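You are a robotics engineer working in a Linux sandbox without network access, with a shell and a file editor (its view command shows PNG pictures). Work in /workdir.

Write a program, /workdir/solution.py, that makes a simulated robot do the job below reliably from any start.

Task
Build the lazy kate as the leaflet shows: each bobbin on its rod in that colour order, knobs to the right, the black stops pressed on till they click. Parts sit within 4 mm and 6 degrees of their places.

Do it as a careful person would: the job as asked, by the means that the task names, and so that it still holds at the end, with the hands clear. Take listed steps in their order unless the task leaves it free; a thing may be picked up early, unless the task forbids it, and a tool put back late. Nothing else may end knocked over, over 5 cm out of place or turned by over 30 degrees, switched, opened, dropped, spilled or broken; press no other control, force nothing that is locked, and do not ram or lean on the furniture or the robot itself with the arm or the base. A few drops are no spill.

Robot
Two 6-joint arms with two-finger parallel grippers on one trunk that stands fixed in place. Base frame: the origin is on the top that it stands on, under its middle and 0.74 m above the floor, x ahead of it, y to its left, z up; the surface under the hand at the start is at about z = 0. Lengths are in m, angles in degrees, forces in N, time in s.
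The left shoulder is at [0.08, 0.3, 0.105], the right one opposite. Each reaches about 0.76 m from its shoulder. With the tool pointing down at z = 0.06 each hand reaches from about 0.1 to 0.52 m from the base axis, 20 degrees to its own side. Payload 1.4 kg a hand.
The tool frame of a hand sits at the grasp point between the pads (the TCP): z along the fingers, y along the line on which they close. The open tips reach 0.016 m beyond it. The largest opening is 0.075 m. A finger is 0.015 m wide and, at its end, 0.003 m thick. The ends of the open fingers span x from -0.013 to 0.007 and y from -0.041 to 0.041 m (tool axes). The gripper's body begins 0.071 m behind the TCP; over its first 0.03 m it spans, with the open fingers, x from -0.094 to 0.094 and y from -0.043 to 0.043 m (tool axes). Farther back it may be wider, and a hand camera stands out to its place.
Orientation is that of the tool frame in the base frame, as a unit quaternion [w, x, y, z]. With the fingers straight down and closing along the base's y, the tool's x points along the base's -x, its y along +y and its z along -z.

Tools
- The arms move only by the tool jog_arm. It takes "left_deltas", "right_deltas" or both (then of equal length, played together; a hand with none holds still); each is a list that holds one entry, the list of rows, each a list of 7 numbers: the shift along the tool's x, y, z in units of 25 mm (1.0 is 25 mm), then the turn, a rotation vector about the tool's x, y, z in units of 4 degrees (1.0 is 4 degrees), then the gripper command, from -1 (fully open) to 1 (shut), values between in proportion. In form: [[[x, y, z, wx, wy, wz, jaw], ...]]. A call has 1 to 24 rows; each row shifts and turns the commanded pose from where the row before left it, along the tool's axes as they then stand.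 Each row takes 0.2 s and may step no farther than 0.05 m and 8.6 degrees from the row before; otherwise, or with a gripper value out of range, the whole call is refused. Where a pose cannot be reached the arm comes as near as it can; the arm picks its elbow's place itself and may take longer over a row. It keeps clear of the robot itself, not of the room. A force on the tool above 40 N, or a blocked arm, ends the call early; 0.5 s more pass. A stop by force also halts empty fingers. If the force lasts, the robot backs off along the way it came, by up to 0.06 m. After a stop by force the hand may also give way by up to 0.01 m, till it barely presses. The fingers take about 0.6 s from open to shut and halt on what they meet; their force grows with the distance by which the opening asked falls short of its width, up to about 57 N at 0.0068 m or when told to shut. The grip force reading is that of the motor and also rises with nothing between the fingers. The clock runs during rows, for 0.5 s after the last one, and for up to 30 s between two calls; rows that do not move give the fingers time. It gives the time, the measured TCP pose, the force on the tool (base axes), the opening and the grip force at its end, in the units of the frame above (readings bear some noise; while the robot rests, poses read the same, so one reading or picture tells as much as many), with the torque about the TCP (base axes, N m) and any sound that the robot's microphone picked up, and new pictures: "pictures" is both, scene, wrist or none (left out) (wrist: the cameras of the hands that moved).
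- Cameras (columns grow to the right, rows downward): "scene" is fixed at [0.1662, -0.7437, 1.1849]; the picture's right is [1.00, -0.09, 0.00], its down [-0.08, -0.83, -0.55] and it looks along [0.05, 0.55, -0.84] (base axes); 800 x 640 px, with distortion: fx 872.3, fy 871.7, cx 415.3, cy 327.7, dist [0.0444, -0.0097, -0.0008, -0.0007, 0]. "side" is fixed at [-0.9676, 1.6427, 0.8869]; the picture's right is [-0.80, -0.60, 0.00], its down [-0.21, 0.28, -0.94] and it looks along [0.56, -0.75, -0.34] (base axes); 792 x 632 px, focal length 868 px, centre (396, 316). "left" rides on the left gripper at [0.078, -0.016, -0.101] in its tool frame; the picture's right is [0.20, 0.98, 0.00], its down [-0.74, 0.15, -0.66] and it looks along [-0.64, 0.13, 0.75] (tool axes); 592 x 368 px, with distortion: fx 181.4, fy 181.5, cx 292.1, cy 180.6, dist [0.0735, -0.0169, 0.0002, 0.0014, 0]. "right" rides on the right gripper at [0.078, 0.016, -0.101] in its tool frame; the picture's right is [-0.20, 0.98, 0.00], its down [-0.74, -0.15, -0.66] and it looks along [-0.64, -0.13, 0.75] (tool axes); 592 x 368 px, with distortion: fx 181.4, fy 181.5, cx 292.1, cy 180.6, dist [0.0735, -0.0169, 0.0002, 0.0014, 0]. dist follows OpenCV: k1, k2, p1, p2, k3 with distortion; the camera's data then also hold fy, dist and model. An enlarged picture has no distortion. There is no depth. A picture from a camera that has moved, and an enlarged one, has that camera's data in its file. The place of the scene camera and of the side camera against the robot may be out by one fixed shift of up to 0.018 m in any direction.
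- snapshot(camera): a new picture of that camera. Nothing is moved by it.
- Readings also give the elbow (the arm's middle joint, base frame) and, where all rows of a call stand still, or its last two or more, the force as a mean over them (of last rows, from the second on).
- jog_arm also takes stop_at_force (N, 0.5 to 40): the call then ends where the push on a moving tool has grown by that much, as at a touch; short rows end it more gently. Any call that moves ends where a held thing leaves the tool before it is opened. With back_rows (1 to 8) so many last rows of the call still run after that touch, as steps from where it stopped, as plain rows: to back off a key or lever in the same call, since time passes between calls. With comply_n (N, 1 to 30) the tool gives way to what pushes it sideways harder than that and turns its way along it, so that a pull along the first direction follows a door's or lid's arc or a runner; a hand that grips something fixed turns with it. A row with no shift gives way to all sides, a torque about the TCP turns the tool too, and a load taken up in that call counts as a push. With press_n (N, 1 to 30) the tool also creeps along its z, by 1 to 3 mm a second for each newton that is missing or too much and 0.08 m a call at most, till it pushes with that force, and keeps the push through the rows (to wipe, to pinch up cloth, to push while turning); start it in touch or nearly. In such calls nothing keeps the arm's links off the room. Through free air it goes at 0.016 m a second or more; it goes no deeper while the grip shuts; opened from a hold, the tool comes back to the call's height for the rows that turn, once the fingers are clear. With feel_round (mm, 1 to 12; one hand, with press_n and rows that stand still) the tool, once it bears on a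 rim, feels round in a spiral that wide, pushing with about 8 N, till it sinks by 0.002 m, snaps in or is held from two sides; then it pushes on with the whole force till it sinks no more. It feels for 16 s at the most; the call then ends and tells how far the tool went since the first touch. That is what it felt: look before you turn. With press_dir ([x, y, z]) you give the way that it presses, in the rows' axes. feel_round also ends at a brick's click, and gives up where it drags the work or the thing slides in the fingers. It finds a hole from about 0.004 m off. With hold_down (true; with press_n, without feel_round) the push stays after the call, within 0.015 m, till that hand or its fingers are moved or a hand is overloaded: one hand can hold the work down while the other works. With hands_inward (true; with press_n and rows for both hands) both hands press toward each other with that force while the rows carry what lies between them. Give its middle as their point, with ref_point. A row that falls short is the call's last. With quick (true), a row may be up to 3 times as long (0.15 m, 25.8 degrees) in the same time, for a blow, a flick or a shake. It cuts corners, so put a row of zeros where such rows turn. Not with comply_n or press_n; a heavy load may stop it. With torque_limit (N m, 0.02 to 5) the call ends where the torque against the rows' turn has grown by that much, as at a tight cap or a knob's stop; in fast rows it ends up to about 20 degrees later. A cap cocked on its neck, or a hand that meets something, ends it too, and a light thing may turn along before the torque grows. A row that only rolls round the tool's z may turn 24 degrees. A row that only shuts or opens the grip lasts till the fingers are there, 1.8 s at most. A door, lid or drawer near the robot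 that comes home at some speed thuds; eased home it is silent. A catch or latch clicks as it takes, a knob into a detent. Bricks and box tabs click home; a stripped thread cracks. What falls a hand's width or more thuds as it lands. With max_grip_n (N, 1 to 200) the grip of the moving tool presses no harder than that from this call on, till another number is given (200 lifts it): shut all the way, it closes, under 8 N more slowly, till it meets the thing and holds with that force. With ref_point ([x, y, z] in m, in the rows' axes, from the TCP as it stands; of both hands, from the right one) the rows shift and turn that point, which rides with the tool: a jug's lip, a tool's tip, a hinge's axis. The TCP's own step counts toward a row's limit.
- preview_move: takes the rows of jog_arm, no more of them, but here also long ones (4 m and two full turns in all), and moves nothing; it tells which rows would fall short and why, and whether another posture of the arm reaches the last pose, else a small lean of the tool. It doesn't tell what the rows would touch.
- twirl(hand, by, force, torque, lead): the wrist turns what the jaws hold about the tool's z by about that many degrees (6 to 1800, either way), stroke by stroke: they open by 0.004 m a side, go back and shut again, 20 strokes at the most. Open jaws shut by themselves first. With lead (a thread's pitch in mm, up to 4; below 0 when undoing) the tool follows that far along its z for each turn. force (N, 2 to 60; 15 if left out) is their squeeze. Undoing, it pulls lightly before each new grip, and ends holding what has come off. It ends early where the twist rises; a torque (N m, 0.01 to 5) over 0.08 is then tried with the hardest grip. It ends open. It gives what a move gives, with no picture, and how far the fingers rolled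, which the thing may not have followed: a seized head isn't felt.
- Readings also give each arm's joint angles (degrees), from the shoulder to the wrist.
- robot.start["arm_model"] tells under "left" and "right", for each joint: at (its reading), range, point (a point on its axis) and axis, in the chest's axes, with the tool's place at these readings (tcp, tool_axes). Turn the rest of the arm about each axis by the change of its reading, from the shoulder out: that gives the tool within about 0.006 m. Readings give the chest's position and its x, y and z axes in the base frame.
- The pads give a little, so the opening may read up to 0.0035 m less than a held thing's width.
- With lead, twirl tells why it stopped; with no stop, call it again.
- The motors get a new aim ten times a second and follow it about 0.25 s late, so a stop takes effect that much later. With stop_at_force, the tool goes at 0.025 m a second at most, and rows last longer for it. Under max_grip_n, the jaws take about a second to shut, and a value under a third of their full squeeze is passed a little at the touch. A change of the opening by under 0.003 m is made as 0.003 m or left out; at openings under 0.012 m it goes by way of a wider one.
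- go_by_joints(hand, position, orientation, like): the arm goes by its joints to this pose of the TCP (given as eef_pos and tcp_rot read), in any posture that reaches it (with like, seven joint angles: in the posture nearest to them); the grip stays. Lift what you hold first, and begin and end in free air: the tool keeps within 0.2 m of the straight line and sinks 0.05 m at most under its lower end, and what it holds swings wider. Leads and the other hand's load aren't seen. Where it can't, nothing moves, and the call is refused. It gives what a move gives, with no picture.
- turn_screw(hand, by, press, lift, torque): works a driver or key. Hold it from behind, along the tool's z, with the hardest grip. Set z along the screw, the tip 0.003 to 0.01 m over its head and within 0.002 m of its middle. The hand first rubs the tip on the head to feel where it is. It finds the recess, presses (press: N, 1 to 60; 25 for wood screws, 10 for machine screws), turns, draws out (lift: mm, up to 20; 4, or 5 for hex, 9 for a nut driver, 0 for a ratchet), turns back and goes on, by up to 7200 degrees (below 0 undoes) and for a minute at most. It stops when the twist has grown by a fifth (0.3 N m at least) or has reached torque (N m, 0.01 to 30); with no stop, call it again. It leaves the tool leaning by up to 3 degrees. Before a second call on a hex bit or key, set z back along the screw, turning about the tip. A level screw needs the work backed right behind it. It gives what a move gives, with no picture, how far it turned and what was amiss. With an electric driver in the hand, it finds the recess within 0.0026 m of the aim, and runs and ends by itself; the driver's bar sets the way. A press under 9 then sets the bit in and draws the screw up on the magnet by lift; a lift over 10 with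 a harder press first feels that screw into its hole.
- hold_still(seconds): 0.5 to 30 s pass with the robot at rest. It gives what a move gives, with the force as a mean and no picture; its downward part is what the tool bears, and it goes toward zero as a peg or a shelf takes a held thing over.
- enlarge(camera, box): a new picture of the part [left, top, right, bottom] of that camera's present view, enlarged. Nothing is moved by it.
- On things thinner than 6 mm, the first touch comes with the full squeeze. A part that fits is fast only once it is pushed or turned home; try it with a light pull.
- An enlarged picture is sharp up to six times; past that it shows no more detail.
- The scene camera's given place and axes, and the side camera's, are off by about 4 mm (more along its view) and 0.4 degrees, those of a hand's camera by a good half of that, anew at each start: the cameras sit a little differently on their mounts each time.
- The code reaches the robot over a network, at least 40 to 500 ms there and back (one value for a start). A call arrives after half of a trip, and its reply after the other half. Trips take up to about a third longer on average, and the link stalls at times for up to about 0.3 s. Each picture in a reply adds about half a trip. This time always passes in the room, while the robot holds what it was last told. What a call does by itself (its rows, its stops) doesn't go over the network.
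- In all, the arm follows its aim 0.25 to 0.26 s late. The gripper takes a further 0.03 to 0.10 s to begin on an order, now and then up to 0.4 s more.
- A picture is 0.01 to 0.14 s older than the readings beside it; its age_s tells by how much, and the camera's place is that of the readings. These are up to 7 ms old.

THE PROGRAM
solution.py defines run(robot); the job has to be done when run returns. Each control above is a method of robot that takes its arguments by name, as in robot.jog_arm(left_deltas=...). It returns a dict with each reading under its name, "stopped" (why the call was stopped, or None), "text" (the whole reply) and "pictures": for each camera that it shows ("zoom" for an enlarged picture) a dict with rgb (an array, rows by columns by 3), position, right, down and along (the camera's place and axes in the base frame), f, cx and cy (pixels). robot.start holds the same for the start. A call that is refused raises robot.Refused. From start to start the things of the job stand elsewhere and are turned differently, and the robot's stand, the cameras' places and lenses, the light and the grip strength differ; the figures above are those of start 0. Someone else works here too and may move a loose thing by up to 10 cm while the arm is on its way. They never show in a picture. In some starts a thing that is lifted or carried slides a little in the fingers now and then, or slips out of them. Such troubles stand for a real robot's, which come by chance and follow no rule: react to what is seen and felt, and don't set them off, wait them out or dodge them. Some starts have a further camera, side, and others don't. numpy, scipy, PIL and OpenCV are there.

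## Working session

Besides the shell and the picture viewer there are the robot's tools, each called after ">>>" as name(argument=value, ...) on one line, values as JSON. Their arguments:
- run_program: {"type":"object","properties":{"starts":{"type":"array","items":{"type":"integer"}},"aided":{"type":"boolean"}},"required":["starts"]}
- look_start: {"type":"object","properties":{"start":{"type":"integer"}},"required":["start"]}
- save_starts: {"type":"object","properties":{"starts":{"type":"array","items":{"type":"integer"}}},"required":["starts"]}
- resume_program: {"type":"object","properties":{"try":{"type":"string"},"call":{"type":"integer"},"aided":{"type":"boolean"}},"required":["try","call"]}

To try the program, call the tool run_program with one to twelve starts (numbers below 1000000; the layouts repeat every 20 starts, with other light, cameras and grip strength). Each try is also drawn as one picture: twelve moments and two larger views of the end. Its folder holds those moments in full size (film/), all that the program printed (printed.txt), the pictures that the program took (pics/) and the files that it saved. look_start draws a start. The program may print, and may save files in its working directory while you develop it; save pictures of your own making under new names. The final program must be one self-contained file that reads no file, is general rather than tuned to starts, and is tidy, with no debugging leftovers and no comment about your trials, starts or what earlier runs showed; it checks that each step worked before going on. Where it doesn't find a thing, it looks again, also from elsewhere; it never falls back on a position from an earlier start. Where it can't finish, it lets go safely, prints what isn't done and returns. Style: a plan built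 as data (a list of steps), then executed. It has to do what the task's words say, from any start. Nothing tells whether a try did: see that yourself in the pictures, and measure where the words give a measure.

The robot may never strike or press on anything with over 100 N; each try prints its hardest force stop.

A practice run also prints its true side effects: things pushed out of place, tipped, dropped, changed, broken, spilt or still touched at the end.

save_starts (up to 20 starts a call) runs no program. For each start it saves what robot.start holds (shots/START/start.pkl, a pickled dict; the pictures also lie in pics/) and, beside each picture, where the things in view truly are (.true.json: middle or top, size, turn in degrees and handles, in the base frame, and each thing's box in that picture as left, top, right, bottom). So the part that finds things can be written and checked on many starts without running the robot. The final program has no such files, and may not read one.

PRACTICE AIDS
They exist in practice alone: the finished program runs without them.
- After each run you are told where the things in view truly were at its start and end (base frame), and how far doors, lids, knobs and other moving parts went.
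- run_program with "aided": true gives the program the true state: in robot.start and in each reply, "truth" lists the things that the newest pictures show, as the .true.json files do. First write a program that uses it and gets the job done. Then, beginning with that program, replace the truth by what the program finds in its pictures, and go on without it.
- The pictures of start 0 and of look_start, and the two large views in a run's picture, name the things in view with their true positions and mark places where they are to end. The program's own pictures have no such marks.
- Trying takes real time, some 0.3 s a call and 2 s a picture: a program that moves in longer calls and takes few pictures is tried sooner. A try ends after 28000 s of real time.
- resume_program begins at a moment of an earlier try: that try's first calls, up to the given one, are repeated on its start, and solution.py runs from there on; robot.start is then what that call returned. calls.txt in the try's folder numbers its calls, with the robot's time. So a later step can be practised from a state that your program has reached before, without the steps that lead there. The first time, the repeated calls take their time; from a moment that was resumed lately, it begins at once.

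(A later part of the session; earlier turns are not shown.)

>>> run_program(starts=[4,13], aided=true)

```text
start 4: the program ran to its end; ended at 29 s after 46 calls; force stops 0; side effects: none; picture: runs/004_start4/film.png
truly, at the start (base frame, m): kate side board middle [0.317, 0.34, 0.039], turned -90.0 degrees; kate side board middle [0.317, 0.4, 0.039], turned -90.0 degrees; red plying bobbin middle [0.411, 0.17, 0.035], turned 0.0 degrees; bobbin rod middle [0.242, -0.308, 0.027], turned -178.0 degrees; yellow plying bobbin middle [0.231, 0.17, 0.035], turned 0.0 degrees; bobbin rod middle [0.317, -0.308, 0.027], turned -178.0 degrees; teal plying bobbin middle [0.321, 0.17, 0.035], turned 0.0 degrees; bobbin rod middle [0.392, -0.308, 0.027], turned -178.0 degrees; yarn guide post middle [0.407, 0.27, 0.054], turned -90.0 degrees; rod stop middle [0.219, 0.27, 0.019], turned 0.0 degrees; rod stop middle [0.274, 0.27, 0.019], turned 0.0 degrees; rod stop middle [0.329, 0.27, 0.019], turned 0.0 degrees; cream napkin middle [0.327, -0.542, 0.022], its own corners [[0.408, -0.472, 0.001], [0.369, -0.593, 0.001], [0.342, -0.657, 0.001], [0.297, -0.487, 0.045]], 24% lying open; yellow t-shirt middle [0.286, 0.58, 0.032], its own corners (two of the hem, then the upper outer ends) [[0.29, 0.501, 0.001], [0.282, 0.573, 0.001], [0.384, 0.629, 0.001], [0.209, 0.525, 0.001]], the middle of its top edge [0.308, 0.664, 0.005], 20% lying open; lazy kate base middle [0.315, 0.005, 0.018], turned -90.0 degrees; lazy kate kit board middle [0.317, 0.005, 0.014], turned -90.0 degrees
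truly, at the end (base frame, m): kate side board middle [0.317, 0.34, 0.039], turned -90.0 degrees; kate side board middle [0.317, 0.4, 0.039], turned -90.0 degrees; red plying bobbin middle [0.411, 0.17, 0.035], turned 0.0 degrees; bobbin rod middle [0.242, -0.308, 0.027], turned -178.0 degrees; yellow plying bobbin middle [0.231, 0.17, 0.035], turned 0.0 degrees; bobbin rod middle [0.317, -0.308, 0.027], turned -178.0 degrees; teal plying bobbin middle [0.321, 0.17, 0.035], turned 0.0 degrees; bobbin rod middle [0.392, -0.308, 0.027], turned -178.0 degrees; yarn guide post middle [0.407, 0.27, 0.054], turned -90.0 degrees; rod stop middle [0.219, 0.27, 0.019], turned 0.0 degrees; rod stop middle [0.274, 0.27, 0.019], turned 0.0 degrees; rod stop middle [0.329, 0.27, 0.019], turned 0.0 degrees; cream napkin middle [0.327, -0.542, 0.022], its own corners [[0.408, -0.472, 0.001], [0.369, -0.593, 0.001], [0.342, -0.657, 0.001], [0.297, -0.487, 0.045]], 24% lying open; yellow t-shirt middle [0.286, 0.58, 0.032], its own corners (two of the hem, then the upper outer ends) [[0.29, 0.501, 0.001], [0.282, 0.573, 0.001], [0.384, 0.629, 0.001], [0.209, 0.525, 0.001]], the middle of its top edge [0.308, 0.664, 0.005], 20% lying open
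t dp=[ 0.3 -1.5 -0.7] dr=[-0.2  0.2  0.2] F=[4.0, -0.2, 2.3] w=0.075 | right dp=[-0.7  0.3 -0.6] dr=[0.3 0.7 0.1] F=[3.8, 0.0, 1.4] w=0.075
2 zoom left 
3 zoom right 
4  t=3.0 rt=9 None | left dp=[-0.9  0.8 -0.6] dr=[0.4 0.2 0.4] F=[2.4, 0.0, 1.6] w=0.075 | right dp=[0.2 0.8 0.2] dr=[ 0.4 -0.1 -0.3] F=[2.7, 0.0, 0.8] w=0.075
5 zoom left 
6 zoom right 
7  t=5.0 rt=15 None | left dp=[-1.   1.4 -0.4] dr=[0.5 0.2 0.5] F=[2.9, -0.5, 1.2] w=0.075 | right dp=[-0.7  0.6 -0.3] dr=[ 0.1 -0.1 -0.2] F=[1.6, 0.2, 0.3] w=0.075
8 zoom left 
9 zoom right 
10  t=6.8 rt=21 None | left dp=[-0.2 -0.4  0.1] dr=[-0.4 -0.2  0.4] F=[-2.5, -1.1, -2.3] w=0.075 | right dp=[-1.  -1.5 -0.6] dr=[-0.3  0.5  0.1] F=[-0.4, -0.7, -0.1] w=0.075
11 zoom left 
12 zoom right 
13  t=10.0 rt=27 None | left dp=[-1.4  0.4 -0.4] dr=[-0.2  0.4 -0.3] F=[-1.5, 1.2, -1.0] w=0.075 | right dp=[-1.2 -0.6 -0.1] dr=[-0.1  0.3  0.4] F=[-2.0, -2.0, -0.1] w=0.075
14 zoom left 
15 zoom right 
16  t=11.4 rt=33 None | left dp=[-1.3  0.6  0.7] dr=[0.2 0.1 0.3] F=[1.5, -1.2, 2.1] w=0.075 | right dp=[ 0.4 -0.9 -0.2] dr=[-0.3  0.4  0.3] F=[2.7, 2.8, 0.8] w=0.075
17 zoom left 
18 zoom right 
19  t=13.4 rt=38 None | left dp=[-0.1 -1.5  0.4] dr=[-0.3 -0.6 -0.3] F=[-3.1, -0.2, -1.7] w=0.075 | right dp=[ 0.  -0.3  0.1] dr=[-0.1 -0.3  0.4] F=[-1.1, 0.3, 1.1] w=0.075
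20 zoom left 
21 zoom right 
22  t=16.1 rt=44 None | left dp=[-1.9 -1.1  0.7] dr=[ 0.1  0.2 -0.6] F=[-1.0, 4.3, -2.0] w=0.075 | right dp=[ 0.3 -0.3 -1.4] dr=[-0.4 -0.2 -0.4] F=[1.5, 0.3, -1.9] w=0.075
23 zoom left 
24 zoom right 
25  t=19.3 rt=50 None | left dp=[ 0.2 -0.7  0.6] dr=[-0.  -0.3  0.2] F=[-3.9, 3.0, -2.0] w=0.075 | right dp=[ 1.3  0.3 -0.4] dr=[ 0.2 -0.2  0.3] F=[-3.0, 0.3, -2.1] w=0.075
26 zoom left 
27 zoom right 
28  t=20.9 rt=55 None | left dp=[-1.   0.2 -1.3] dr=[ 0.2  0.1 -0.6] F=[2.3, -3.1, 1.1] w=0.075 | right dp=[-0.5  0.6  0.4] dr=[-0.1  0.3  0.3] F=[-1.2, 0.0, 0.8] w=0.075
29 zoom left 
30 zoom right 
31  t=24.1 rt=62 None | left dp=[ 0.2 -0.9  0. ] dr=[-0.1 -0.5 -0.5] F=[0.5, -0.7, 0.4] w=0.075 | right dp=[ 0.8  1.3 -0.1] dr=[ 0.2 -0.3 -0.5] F=[-2.5, 1.1, -1.5] w=0.038
32 zoom left 
33 zoom right 
34  t=27.7 rt=70 None | left dp=[-0.6 -0.7  0.2] dr=[ 0.5 -0.1  0.2] F=[-3.6, -2.6, -2.8] w=0.0 | right dp=[ 0.1  0.8 -0.9] dr=[-0.5 -0.3 -0.2] F=[-2.4, 2.9, -3.0] w=0.0
35 zoom scene 
36 zoom scene 
37 zoom scene 
38 zoom scene 
39 zoom scene 
40 zoom scene 
41 zoom scene 
42 zoom scene 
43 zoom side 
44 zoom side 
45 zoom side 
46 zoom side

start 13: the program ran to its end; ended at 41 s after 46 calls; force stops 0; side effects: none; picture: runs/004_start13/film.png
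truly, at the start (base frame, m): kate side board middle [0.317, 0.39, 0.039], turned -90.0 degrees; kate side board middle [0.317, 0.45, 0.039], turned -90.0 degrees; red plying bobbin middle [0.411, 0.22, 0.035], turned 0.0 degrees; bobbin rod middle [0.242, -0.258, 0.027], turned -178.0 degrees; yellow plying bobbin middle [0.231, 0.22, 0.035], turned 0.0 degrees; bobbin rod middle [0.317, -0.258, 0.027], turned -178.0 degrees; teal plying bobbin middle [0.321, 0.22, 0.035], turned 0.0 degrees; bobbin rod middle [0.392, -0.258, 0.027], turned -178.0 degrees; yarn guide post middle [0.407, 0.32, 0.054], turned -90.0 degrees; rod stop middle [0.219, 0.32, 0.019], turned 0.0 degrees; rod stop middle [0.274, 0.32, 0.019], turned 0.0 degrees; rod stop middle [0.329, 0.32, 0.019], turned 0.0 degrees; cream napkin middle [0.327, -0.492, 0.022], its own corners [[0.408, -0.422, 0.001], [0.369, -0.543, 0.001], [0.342, -0.607, 0.001], [0.297, -0.437, 0.045]], 24% lying open; lazy kate base middle [0.315, 0.055, 0.018], turned -90.0 degrees; lazy kate kit board middle [0.317, 0.055, 0.014], turned -90.0 degrees; lazy kate leaflet middle [0.587, 0.052, 0.133], turned -93.0 degrees
truly, at the end (base frame, m): kate side board middle [0.317, 0.39, 0.039], turned -90.0 degrees; kate side board middle [0.317, 0.45, 0.039], turned -90.0 degrees; red plying bobbin middle [0.411, 0.22, 0.035], turned 0.0 degrees; bobbin rod middle [0.242, -0.258, 0.027], turned -178.0 degrees; yellow plying bobbin middle [0.231, 0.22, 0.035], turned 0.0 degrees; bobbin rod middle [0.317, -0.258, 0.027], turned -178.0 degrees; teal plying bobbin middle [0.321, 0.22, 0.035], turned 0.0 degrees; bobbin rod middle [0.392, -0.258, 0.027], turned -178.0 degrees; yarn guide post middle [0.407, 0.32, 0.054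], turned -90.0 degrees; rod stop middle [0.219, 0.32, 0.019], turned 0.0 degrees; rod stop middle [0.274, 0.32, 0.019], turned 0.0 degrees; rod stop middle [0.329, 0.32, 0.019], turned 0.0 degrees; cream napkin middle [0.327, -0.492, 0.022], its own corners [[0.408, -0.422, 0.001], [0.369, -0.543, 0.001], [0.342, -0.607, 0.001], [0.297, -0.437, 0.045]], 24% lying open; yellow t-shirt middle [0.286, 0.63, 0.032], its own corners (two of the hem, then the upper outer ends) [[0.29, 0.551, 0.001], [0.282, 0.623, 0.001], [0.384, 0.679, 0.001], [0.209, 0.575, 0.001]], the middle of its top edge [0.308, 0.714, 0.005], 20% lying open
1 rt=3 None | left dp=[-0.5  0.4 -0.4] dr=[0.1 0.1 0.2] F=[3.9, 0.4, 1.0] w=0.075 | right dp=[-0.1  0.3  0.5] dr=[-0.   0.4  0.2] F=[4.6, 1.3, 1.5] w=0.075
2 zoom left 
3 zoom right 
4  t=3.9 rt=10 None | left dp=[-0.5 -0.2 -0.4] dr=[0.3 0.3 0.5] F=[3.0, -0.3, 1.3] w=0.075 | right dp=[-0.1  0.6 -1.3] dr=[-0.   0.1 -0.1] F=[2.5, -0.2, 1.2] w=0.075
5 zoom left 
6 zoom right 
7  t=6.7 rt=17 None | left dp=[0.5 0.5 0. ] dr=[0.1 0.1 0.4] F=[2.0, -0.4, 1.4] w=0.075 | right dp=[0.2 0.8 0.7] dr=[ 0.  -0.1 -0.2] F=[1.6, 0.9, 1.4] w=0.075
8 zoom left 
9 zoom right 
10  t=9.2 rt=23 None | left dp=[ 0.6 -2.2  1. ] dr=[-0.3 -0.1  0.2] F=[-1.0, 0.0, -0.1] w=0.075 | right dp=[-0.1 -2.6  0.9] dr=[-0.4  0.1  0.1] F=[-3.8, -1.8, -0.6] w=0.075
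11 zoom left 
12 zoom right 
13  t=13.2 rt=30 None | left dp=[-1.3 -0.4 -0.4] dr=[ 0.1  0.5 -0.1] F=[1.2, 0.4, -0.4] w=0.075 | right dp=[-0.1  0.1  0.2] dr=[-0.1  0.4  0.3] F=[-2.6, -2.5, -1.1] w=0.075
14 zoom left 
15 zoom right 
16  t=15.4 rt=36 None | left dp=[-1.8 -1.1  0.3] dr=[0.1 0.3 0.4] F=[0.0, 0.1, 1.8] w=0.075 | right dp=[-0.6 -1.9  0.1] dr=[-0.1  0.1  0.5] F=[1.3, 0.4, 0.6] w=0.075
17 zoom left 
18 zoom right 
19  t=18.3 rt=42 None | left dp=[ 0.6 -0.2  0. ] dr=[ 0.  -0.2 -0.5] F=[-3.8, -1.0, -1.4] w=0.075 | right dp=[1.6 0.3 0.1] dr=[-0.  -0.3  0.3] F=[-0.2, 0.8, 0.6] w=0.075
20 zoom left 
21 zoom right 
22  t=21.6 rt=49 None | left dp=[-1.4  0.2 -0.6] dr=[ 0.   0.4 -0.6] F=[-0.4, 1.8, -0.8] w=0.075 | right dp=[ 1.   0.6 -0.6] dr=[-0.1 -0.5 -0.4] F=[3.3, 1.4, 2.2] w=0.075
23 zoom left 
24 zoom right 
25  t=25.8 rt=56 None | left dp=[-1.  -0.6 -0.5] dr=[-0.1 -0.3  0.2] F=[-2.0, 1.7, -0.9] w=0.075 | right dp=[ 1.3 -0.1  0.2] dr=[ 0.  -0.3  0.5] F=[-2.3, 0.4, 0.5] w=0.075
26 zoom left 
27 zoom right 
28  t=28.2 rt=62 None | left dp=[0.  0.5 0.9] dr=[ 0.2  0.1 -0.6] F=[2.7, -1.7, 0.7] w=0.075 | right dp=[0.3 0.5 1.2] dr=[-0.  -0.   0.2] F=[-0.1, 0.1, 1.9] w=0.075
29 zoom left 
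30 zoom right 
31  t=32.2 rt=69 None | left dp=[ 0.1 -0.5  0.2] dr=[-0.1 -0.2 -0.6] F=[1.7, -2.5, 1.1] w=0.075 | right dp=[1.9 0.  0. ] dr=[-0.1 -0.2 -0.3] F=[-2.8, 1.1, -1.7] w=0.0381
32 zoom left 
33 zoom right 
34  t=36.5 rt=79 None | left dp=[-1.2 -2.2  0.7] dr=[ 0.2 -0.1  0.1] F=[-4.2, -3.6, -2.2] w=0.0 | right dp=[ 0.5  0.3 -1.3] dr=[-0.5  0.2 -0.2] F=[-1.5, 1.2, -1.7] w=0.0
35 zoom scene 
36 zoom scene 
37 zoom scene 
38 zoom scene 
39 zoom scene 
40 zoom scene 
41 zoom scene 
42 zoom scene 
43 zoom side 
44 zoom side 
45 zoom side 
46 zoom side
```

```bash
cd /workdir; ls runs; grep -v zoom runs/004*/printed.txt | cut -c1-260; tail -1 runs/005*/printed.txt; ls -l --time-style=full-iso runs/00[45]*/pics/000_left.png runs/00[45]*/printed.txt
```

```text
002_start2
003_start2
004_start13
004_start4
runs/004_start13/printed.txt:1  t=1.1 rt=3 None | left dp=[-0.5  0.4 -0.4] dr=[0.1 0.1 0.2] F=[3.9, 0.4, 1.0] w=0.075 | right dp=[-0.1  0.3  0.5] dr=[-0.   0.4  0.2] F=[4.6, 1.3, 1.5] w=0.075
runs/004_start13/printed.txt:4  t=3.9 rt=10 None | left dp=[-0.5 -0.2 -0.4] dr=[0.3 0.3 0.5] F=[3.0, -0.3, 1.3] w=0.075 | right dp=[-0.1  0.6 -1.3] dr=[-0.   0.1 -0.1] F=[2.5, -0.2, 1.2] w=0.075
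runs/004_start13/printed.txt:7  t=6.7 rt=17 None | left dp=[0.5 0.5 0. ] dr=[0.1 0.1 0.4] F=[2.0, -0.4, 1.4] w=0.075 | right dp=[0.2 0.8 0.7] dr=[ 0.  -0.1 -0.2] F=[1.6, 0.9, 1.4] w=0.075
runs/004_start13/printed.txt:10  t=9.2 rt=23 None | left dp=[ 0.6 -2.2  1. ] dr=[-0.3 -0.1  0.2] F=[-1.0, 0.0, -0.1] w=0.075 | right dp=[-0.1 -2.6  0.9] dr=[-0.4  0.1  0.1] F=[-3.8, -1.8, -0.6] w=0.075
runs/004_start13/printed.txt:13  t=13.2 rt=30 None | left dp=[-1.3 -0.4 -0.4] dr=[ 0.1  0.5 -0.1] F=[1.2, 0.4, -0.4] w=0.075 | right dp=[-0.1  0.1  0.2] dr=[-0.1  0.4  0.3] F=[-2.6, -2.5, -1.1] w=0.075
runs/004_start13/printed.txt:16  t=15.4 rt=36 None | left dp=[-1.8 -1.1  0.3] dr=[0.1 0.3 0.4] F=[0.0, 0.1, 1.8] w=0.075 | right dp=[-0.6 -1.9  0.1] dr=[-0.1  0.1  0.5] F=[1.3, 0.4, 0.6] w=0.075
runs/004_start13/printed.txt:19  t=18.3 rt=42 None | left dp=[ 0.6 -0.2  0. ] dr=[ 0.  -0.2 -0.5] F=[-3.8, -1.0, -1.4] w=0.075 | right dp=[1.6 0.3 0.1] dr=[-0.  -0.3  0.3] F=[-0.2, 0.8, 0.6] w=0.075
runs/004_start13/printed.txt:22  t=21.6 rt=49 None | left dp=[-1.4  0.2 -0.6] dr=[ 0.   0.4 -0.6] F=[-0.4, 1.8, -0.8] w=0.075 | right dp=[ 1.   0.6 -0.6] dr=[-0.1 -0.5 -0.4] F=[3.3, 1.4, 2.2] w=0.075
runs/004_start13/printed.txt:25  t=25.8 rt=56 None | left dp=[-1.  -0.6 -0.5] dr=[-0.1 -0.3  0.2] F=[-2.0, 1.7, -0.9] w=0.075 | right dp=[ 1.3 -0.1  0.2] dr=[ 0.  -0.3  0.5] F=[-2.3, 0.4, 0.5] w=0.075
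runs/004_start13/printed.txt:28  t=28.2 rt=62 None | left dp=[0.  0.5 0.9] dr=[ 0.2  0.1 -0.6] F=[2.7, -1.7, 0.7] w=0.075 | right dp=[0.3 0.5 1.2] dr=[-0.  -0.   0.2] F=[-0.1, 0.1, 1.9] w=0.075
runs/004_start13/printed.txt:31  t=32.2 rt=69 None | left dp=[ 0.1 -0.5  0.2] dr=[-0.1 -0.2 -0.6] F=[1.7, -2.5, 1.1] w=0.075 | right dp=[1.9 0.  0. ] dr=[-0.1 -0.2 -0.3] F=[-2.8, 1.1, -1.7] w=0.0381
runs/004_start13/printed.txt:34  t=36.5 rt=79 None | left dp=[-1.2 -2.2  0.7] dr=[ 0.2 -0.1  0.1] F=[-4.2, -3.6, -2.2] w=0.0 | right dp=[ 0.5  0.3 -1.3] dr=[-0.5  0.2 -0.2] F=[-1.5, 1.2, -1.7] w=0.0
runs/004_start4/printed.txt:1  t=1.0 rt=4 None | left dp=[ 0.3 -1.5 -0.7] dr=[-0.2  0.2  0.2] F=[4.0, -0.2, 2.3] w=0.075 | right dp=[-0.7  0.3 -0.6] dr=[0.3 0.7 0.1] F=[3.8, 0.0, 1.4] w=0.075
runs/004_start4/printed.txt:4  t=3.0 rt=9 None | left dp=[-0.9  0.8 -0.6] dr=[0.4 0.2 0.4] F=[2.4, 0.0, 1.6] w=0.075 | right dp=[0.2 0.8 0.2] dr=[ 0.4 -0.1 -0.3] F=[2.7, 0.0, 0.8] w=0.075
runs/004_start4/printed.txt:7  t=5.0 rt=15 None | left dp=[-1.   1.4 -0.4] dr=[0.5 0.2 0.5] F=[2.9, -0.5, 1.2] w=0.075 | right dp=[-0.7  0.6 -0.3] dr=[ 0.1 -0.1 -0.2] F=[1.6, 0.2, 0.3] w=0.075
runs/004_start4/printed.txt:10  t=6.8 rt=21 None | left dp=[-0.2 -0.4  0.1] dr=[-0.4 -0.2  0.4] F=[-2.5, -1.1, -2.3] w=0.075 | right dp=[-1.  -1.5 -0.6] dr=[-0.3  0.5  0.1] F=[-0.4, -0.7, -0.1] w=0.075
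runs/004_start4/printed.txt:13  t=10.0 rt=27 None | left dp=[-1.4  0.4 -0.4] dr=[-0.2  0.4 -0.3] F=[-1.5, 1.2, -1.0] w=0.075 | right dp=[-1.2 -0.6 -0.1] dr=[-0.1  0.3  0.4] F=[-2.0, -2.0, -0.1] w=0.075
runs/004_start4/printed.txt:16  t=11.4 rt=33 None | left dp=[-1.3  0.6  0.7] dr=[0.2 0.1 0.3] F=[1.5, -1.2, 2.1] w=0.075 | right dp=[ 0.4 -0.9 -0.2] dr=[-0.3  0.4  0.3] F=[2.7, 2.8, 0.8] w=0.075
runs/004_start4/printed.txt:19  t=13.4 rt=38 None | left dp=[-0.1 -1.5  0.4] dr=[-0.3 -0.6 -0.3] F=[-3.1, -0.2, -1.7] w=0.075 | right dp=[ 0.  -0.3  0.1] dr=[-0.1 -0.3  0.4] F=[-1.1, 0.3, 1.1] w=0.075
runs/004_start4/printed.txt:22  t=16.1 rt=44 None | left dp=[-1.9 -1.1  0.7] dr=[ 0.1  0.2 -0.6] F=[-1.0, 4.3, -2.0] w=0.075 | right dp=[ 0.3 -0.3 -1.4] dr=[-0.4 -0.2 -0.4] F=[1.5, 0.3, -1.9] w=0.075
runs/004_start4/printed.txt:25  t=19.3 rt=50 None | left dp=[ 0.2 -0.7  0.6] dr=[-0.  -0.3  0.2] F=[-3.9, 3.0, -2.0] w=0.075 | right dp=[ 1.3  0.3 -0.4] dr=[ 0.2 -0.2  0.3] F=[-3.0, 0.3, -2.1] w=0.075
runs/004_start4/printed.txt:28  t=20.9 rt=55 None | left dp=[-1.   0.2 -1.3] dr=[ 0.2  0.1 -0.6] F=[2.3, -3.1, 1.1] w=0.075 | right dp=[-0.5  0.6  0.4] dr=[-0.1  0.3  0.3] F=[-1.2, 0.0, 0.8] w=0.075
runs/004_start4/printed.txt:31  t=24.1 rt=62 None | left dp=[ 0.2 -0.9  0. ] dr=[-0.1 -0.5 -0.5] F=[0.5, -0.7, 0.4] w=0.075 | right dp=[ 0.8  1.3 -0.1] dr=[ 0.2 -0.3 -0.5] F=[-2.5, 1.1, -1.5] w=0.038
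runs/004_start4/printed.txt:34  t=27.7 rt=70 None | left dp=[-0.6 -0.7  0.2] dr=[ 0.5 -0.1  0.2] F=[-3.6, -2.6, -2.8] w=0.0 | right dp=[ 0.1  0.8 -0.9] dr=[-0.5 -0.3 -0.2] F=[-2.4, 2.9, -3.0] w=0.0
-rw-r--r-- 1 agent agent 306890 1970-01-01 00:00:00.000000000 +0000 runs/004_start13/pics/000_left.png
-rw-r--r-- 1 agent agent   2507 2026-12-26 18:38:44.219062478 +0000 runs/004_start13/printed.txt
-rw-r--r-- 1 agent agent 324902 1970-01-01 00:00:00.000000000 +0000 runs/004_start4/pics/000_left.png
-rw-r--r-- 1 agent agent   2524 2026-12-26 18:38:31.371063055 +0000 runs/004_start4/printed.txttail: cannot open 'runs/005*/printed.txt' for reading: No such file or directory
```

```bash
cd /workdir; cat > sheet.py <<'EOF'
import sys,cv2,numpy as np,glob
def sheet(files,out,cols=3,w=None):
    ims=[]
    for f in files:
        a=cv2.imread(f)
        if w: a=cv2.resize(a,(w,int(a.shape[0]*w/a.shape[1])),interpolation=cv2.INTER_AREA)
        cv2.putText(a,f.split('/')[-1][:-4],(3,14),0,0.5,(0,255,0),1); ims.append(a)
    H=max(a.shape[0] for a in ims);W=max(a.shape[1] for a in ims)
    S=np.zeros((H*((len(ims)+cols-1)//cols),W*cols,3),np.uint8)
    for i,a in enumerate(ims): S[i//cols*H:i//cols*H+a.shape[0],i%cols*W:i%cols*W+a.shape[1]]=a
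    cv2.imwrite(out,S)
if __name__=='__main__':
    d=sys.argv[1]; cols=int(sys.argv[2])
    sheet([sorted(glob.glob(f'{d}/{n}*.png'))[0] for n in sys.argv[3:]],'/workdir/view/s.png',cols)
EOF
python3 sheet.py runs/004_start4/pics 3 008 009 011 012 014 017 021 026 032
```

```text
Traceback (most recent call last):
  File "/workdir/sheet.py", line 14, in <module>
    sheet([sorted(glob.glob(f'{d}/{n}*.png'))[0] for n in sys.argv[3:]],'/workdir/view/s.png',cols)
           ~~~~~~~~~~~~~~~~~~~~~~~~~~~~~~~~~~^^^
IndexError: list index out of range
```

View /workdir/view/s.png

```text
The path /workdir/view/s.png does not exist. Please provide a valid path.
```

```bash
cd /workdir; ls runs/004_start4/pics/*.png | xargs -n1 basename | tr '\n' ' '; ls runs/004_start4
```

```text
000_left.png 000_right.png 000_scene.png 000_side.png 001_left.png 001_right.png 002_zoom.png 003_zoom.png 004_left.png 004_right.png 005_zoom.png 006_zoom.png 007_left.png 007_right.png 009_zoom.png 010_zoom.png 011_left.png 011_right.png 012_zoom.png 013_zoom.png 014_left.png 014_right.png 015_zoom.png 017_zoom.png 018_left.png 018_right.png 019_zoom.png 020_zoom.png 021_left.png 021_right.png 022_zoom.png 023_zoom.png 024_left.png 024_right.png 026_zoom.png 027_zoom.png 028_left.png 028_right.png 029_zoom.png 030_zoom.png 031_left.png 031_right.png 032_zoom.png 033_zoom.png 035_left.png 035_right.png 036_zoom.png 037_zoom.png 038_left.png 038_right.png 038_scene.png 039_zoom.png 040_zoom.png 041_zoom.png 042_zoom.png 043_zoom.png 044_zoom.png 045_zoom.png 046_zoom.png 047_zoom.png 048_zoom.png 049_zoom.png 050_zoom.png calls.txt
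film
film.png
log.pkl
pics
printed.txt
solution.py
```

```bash
cd /workdir; python3 sheet.py runs/004_start4/pics 3 009 010 012 013 015 019 023 029 036
```

```text
(no output)
```

View /workdir/view/s.png

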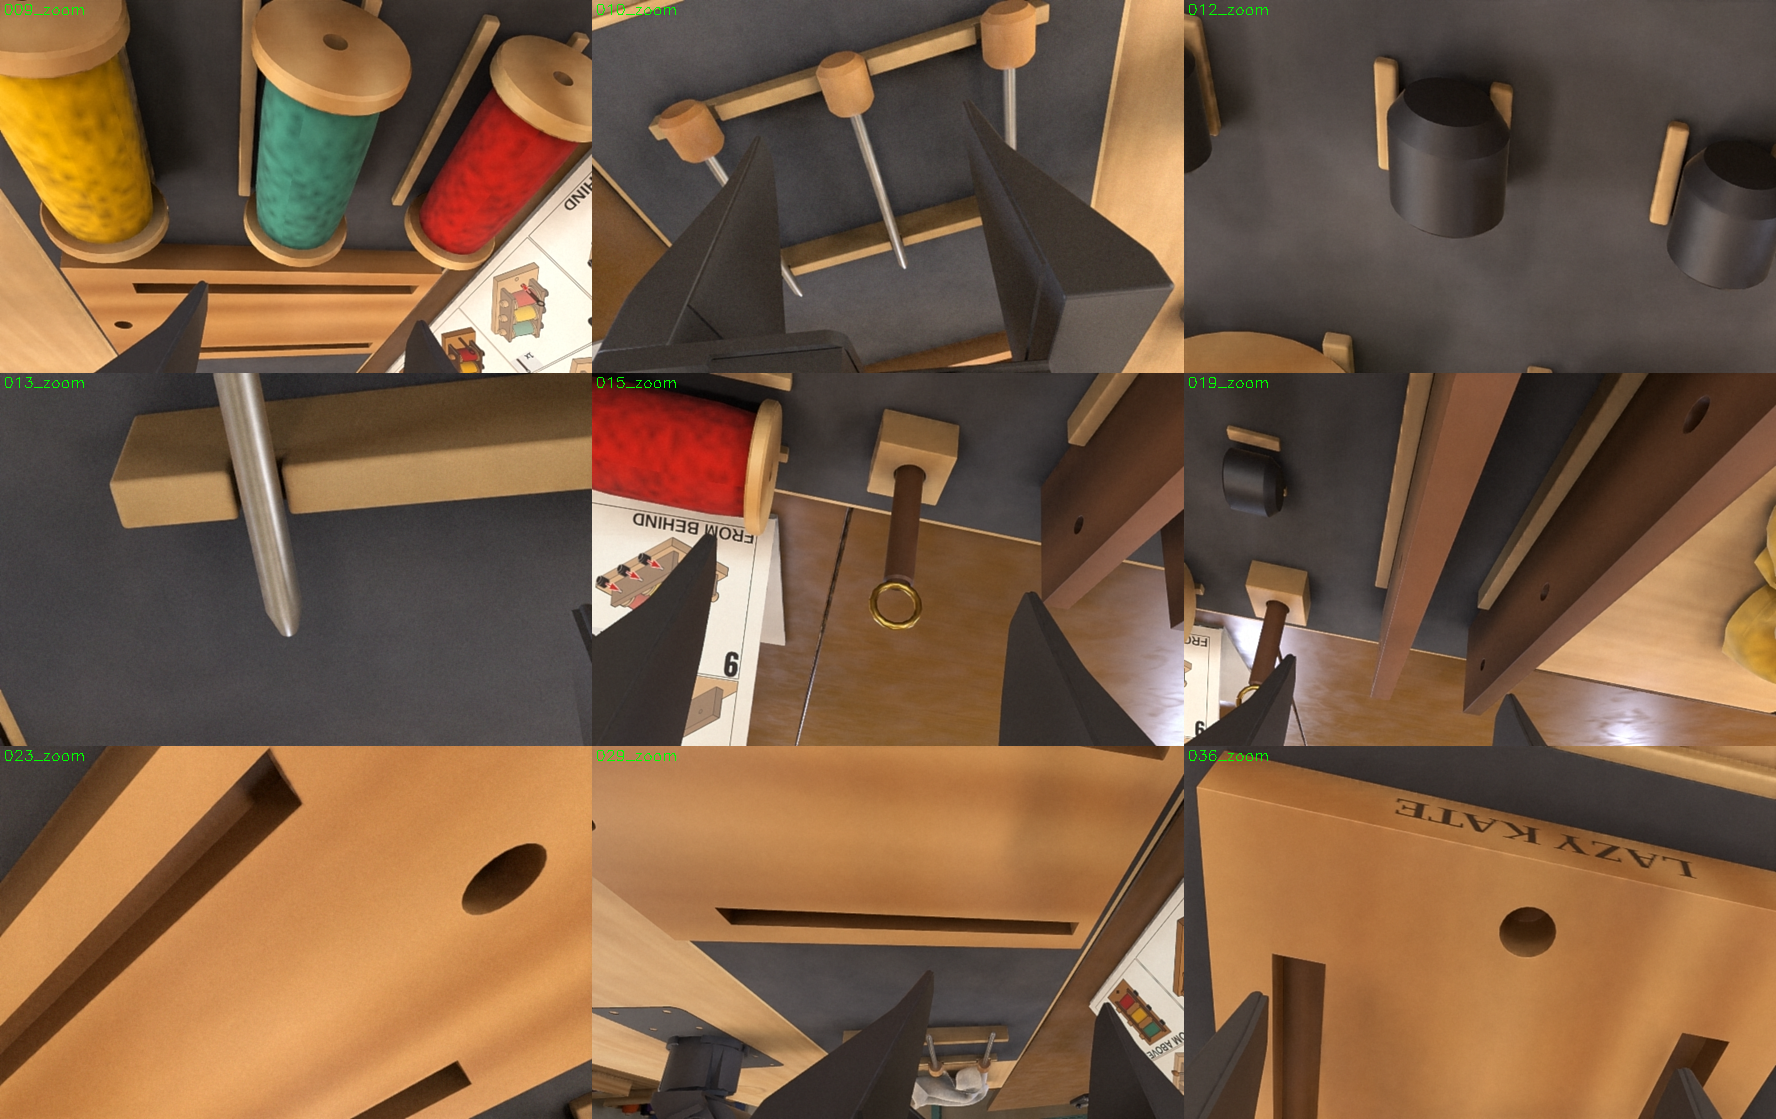

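```bash
cd /workdir; python3 - <<'EOF'
from sheet import sheet
d='runs/004_start4/pics/'
sheet([d+'040_zoom.png',d+'042_zoom.png',d+'048_zoom.png',d+'050_zoom.png'],'view/s.png',2)
EOF
```

```text
(no output)
```

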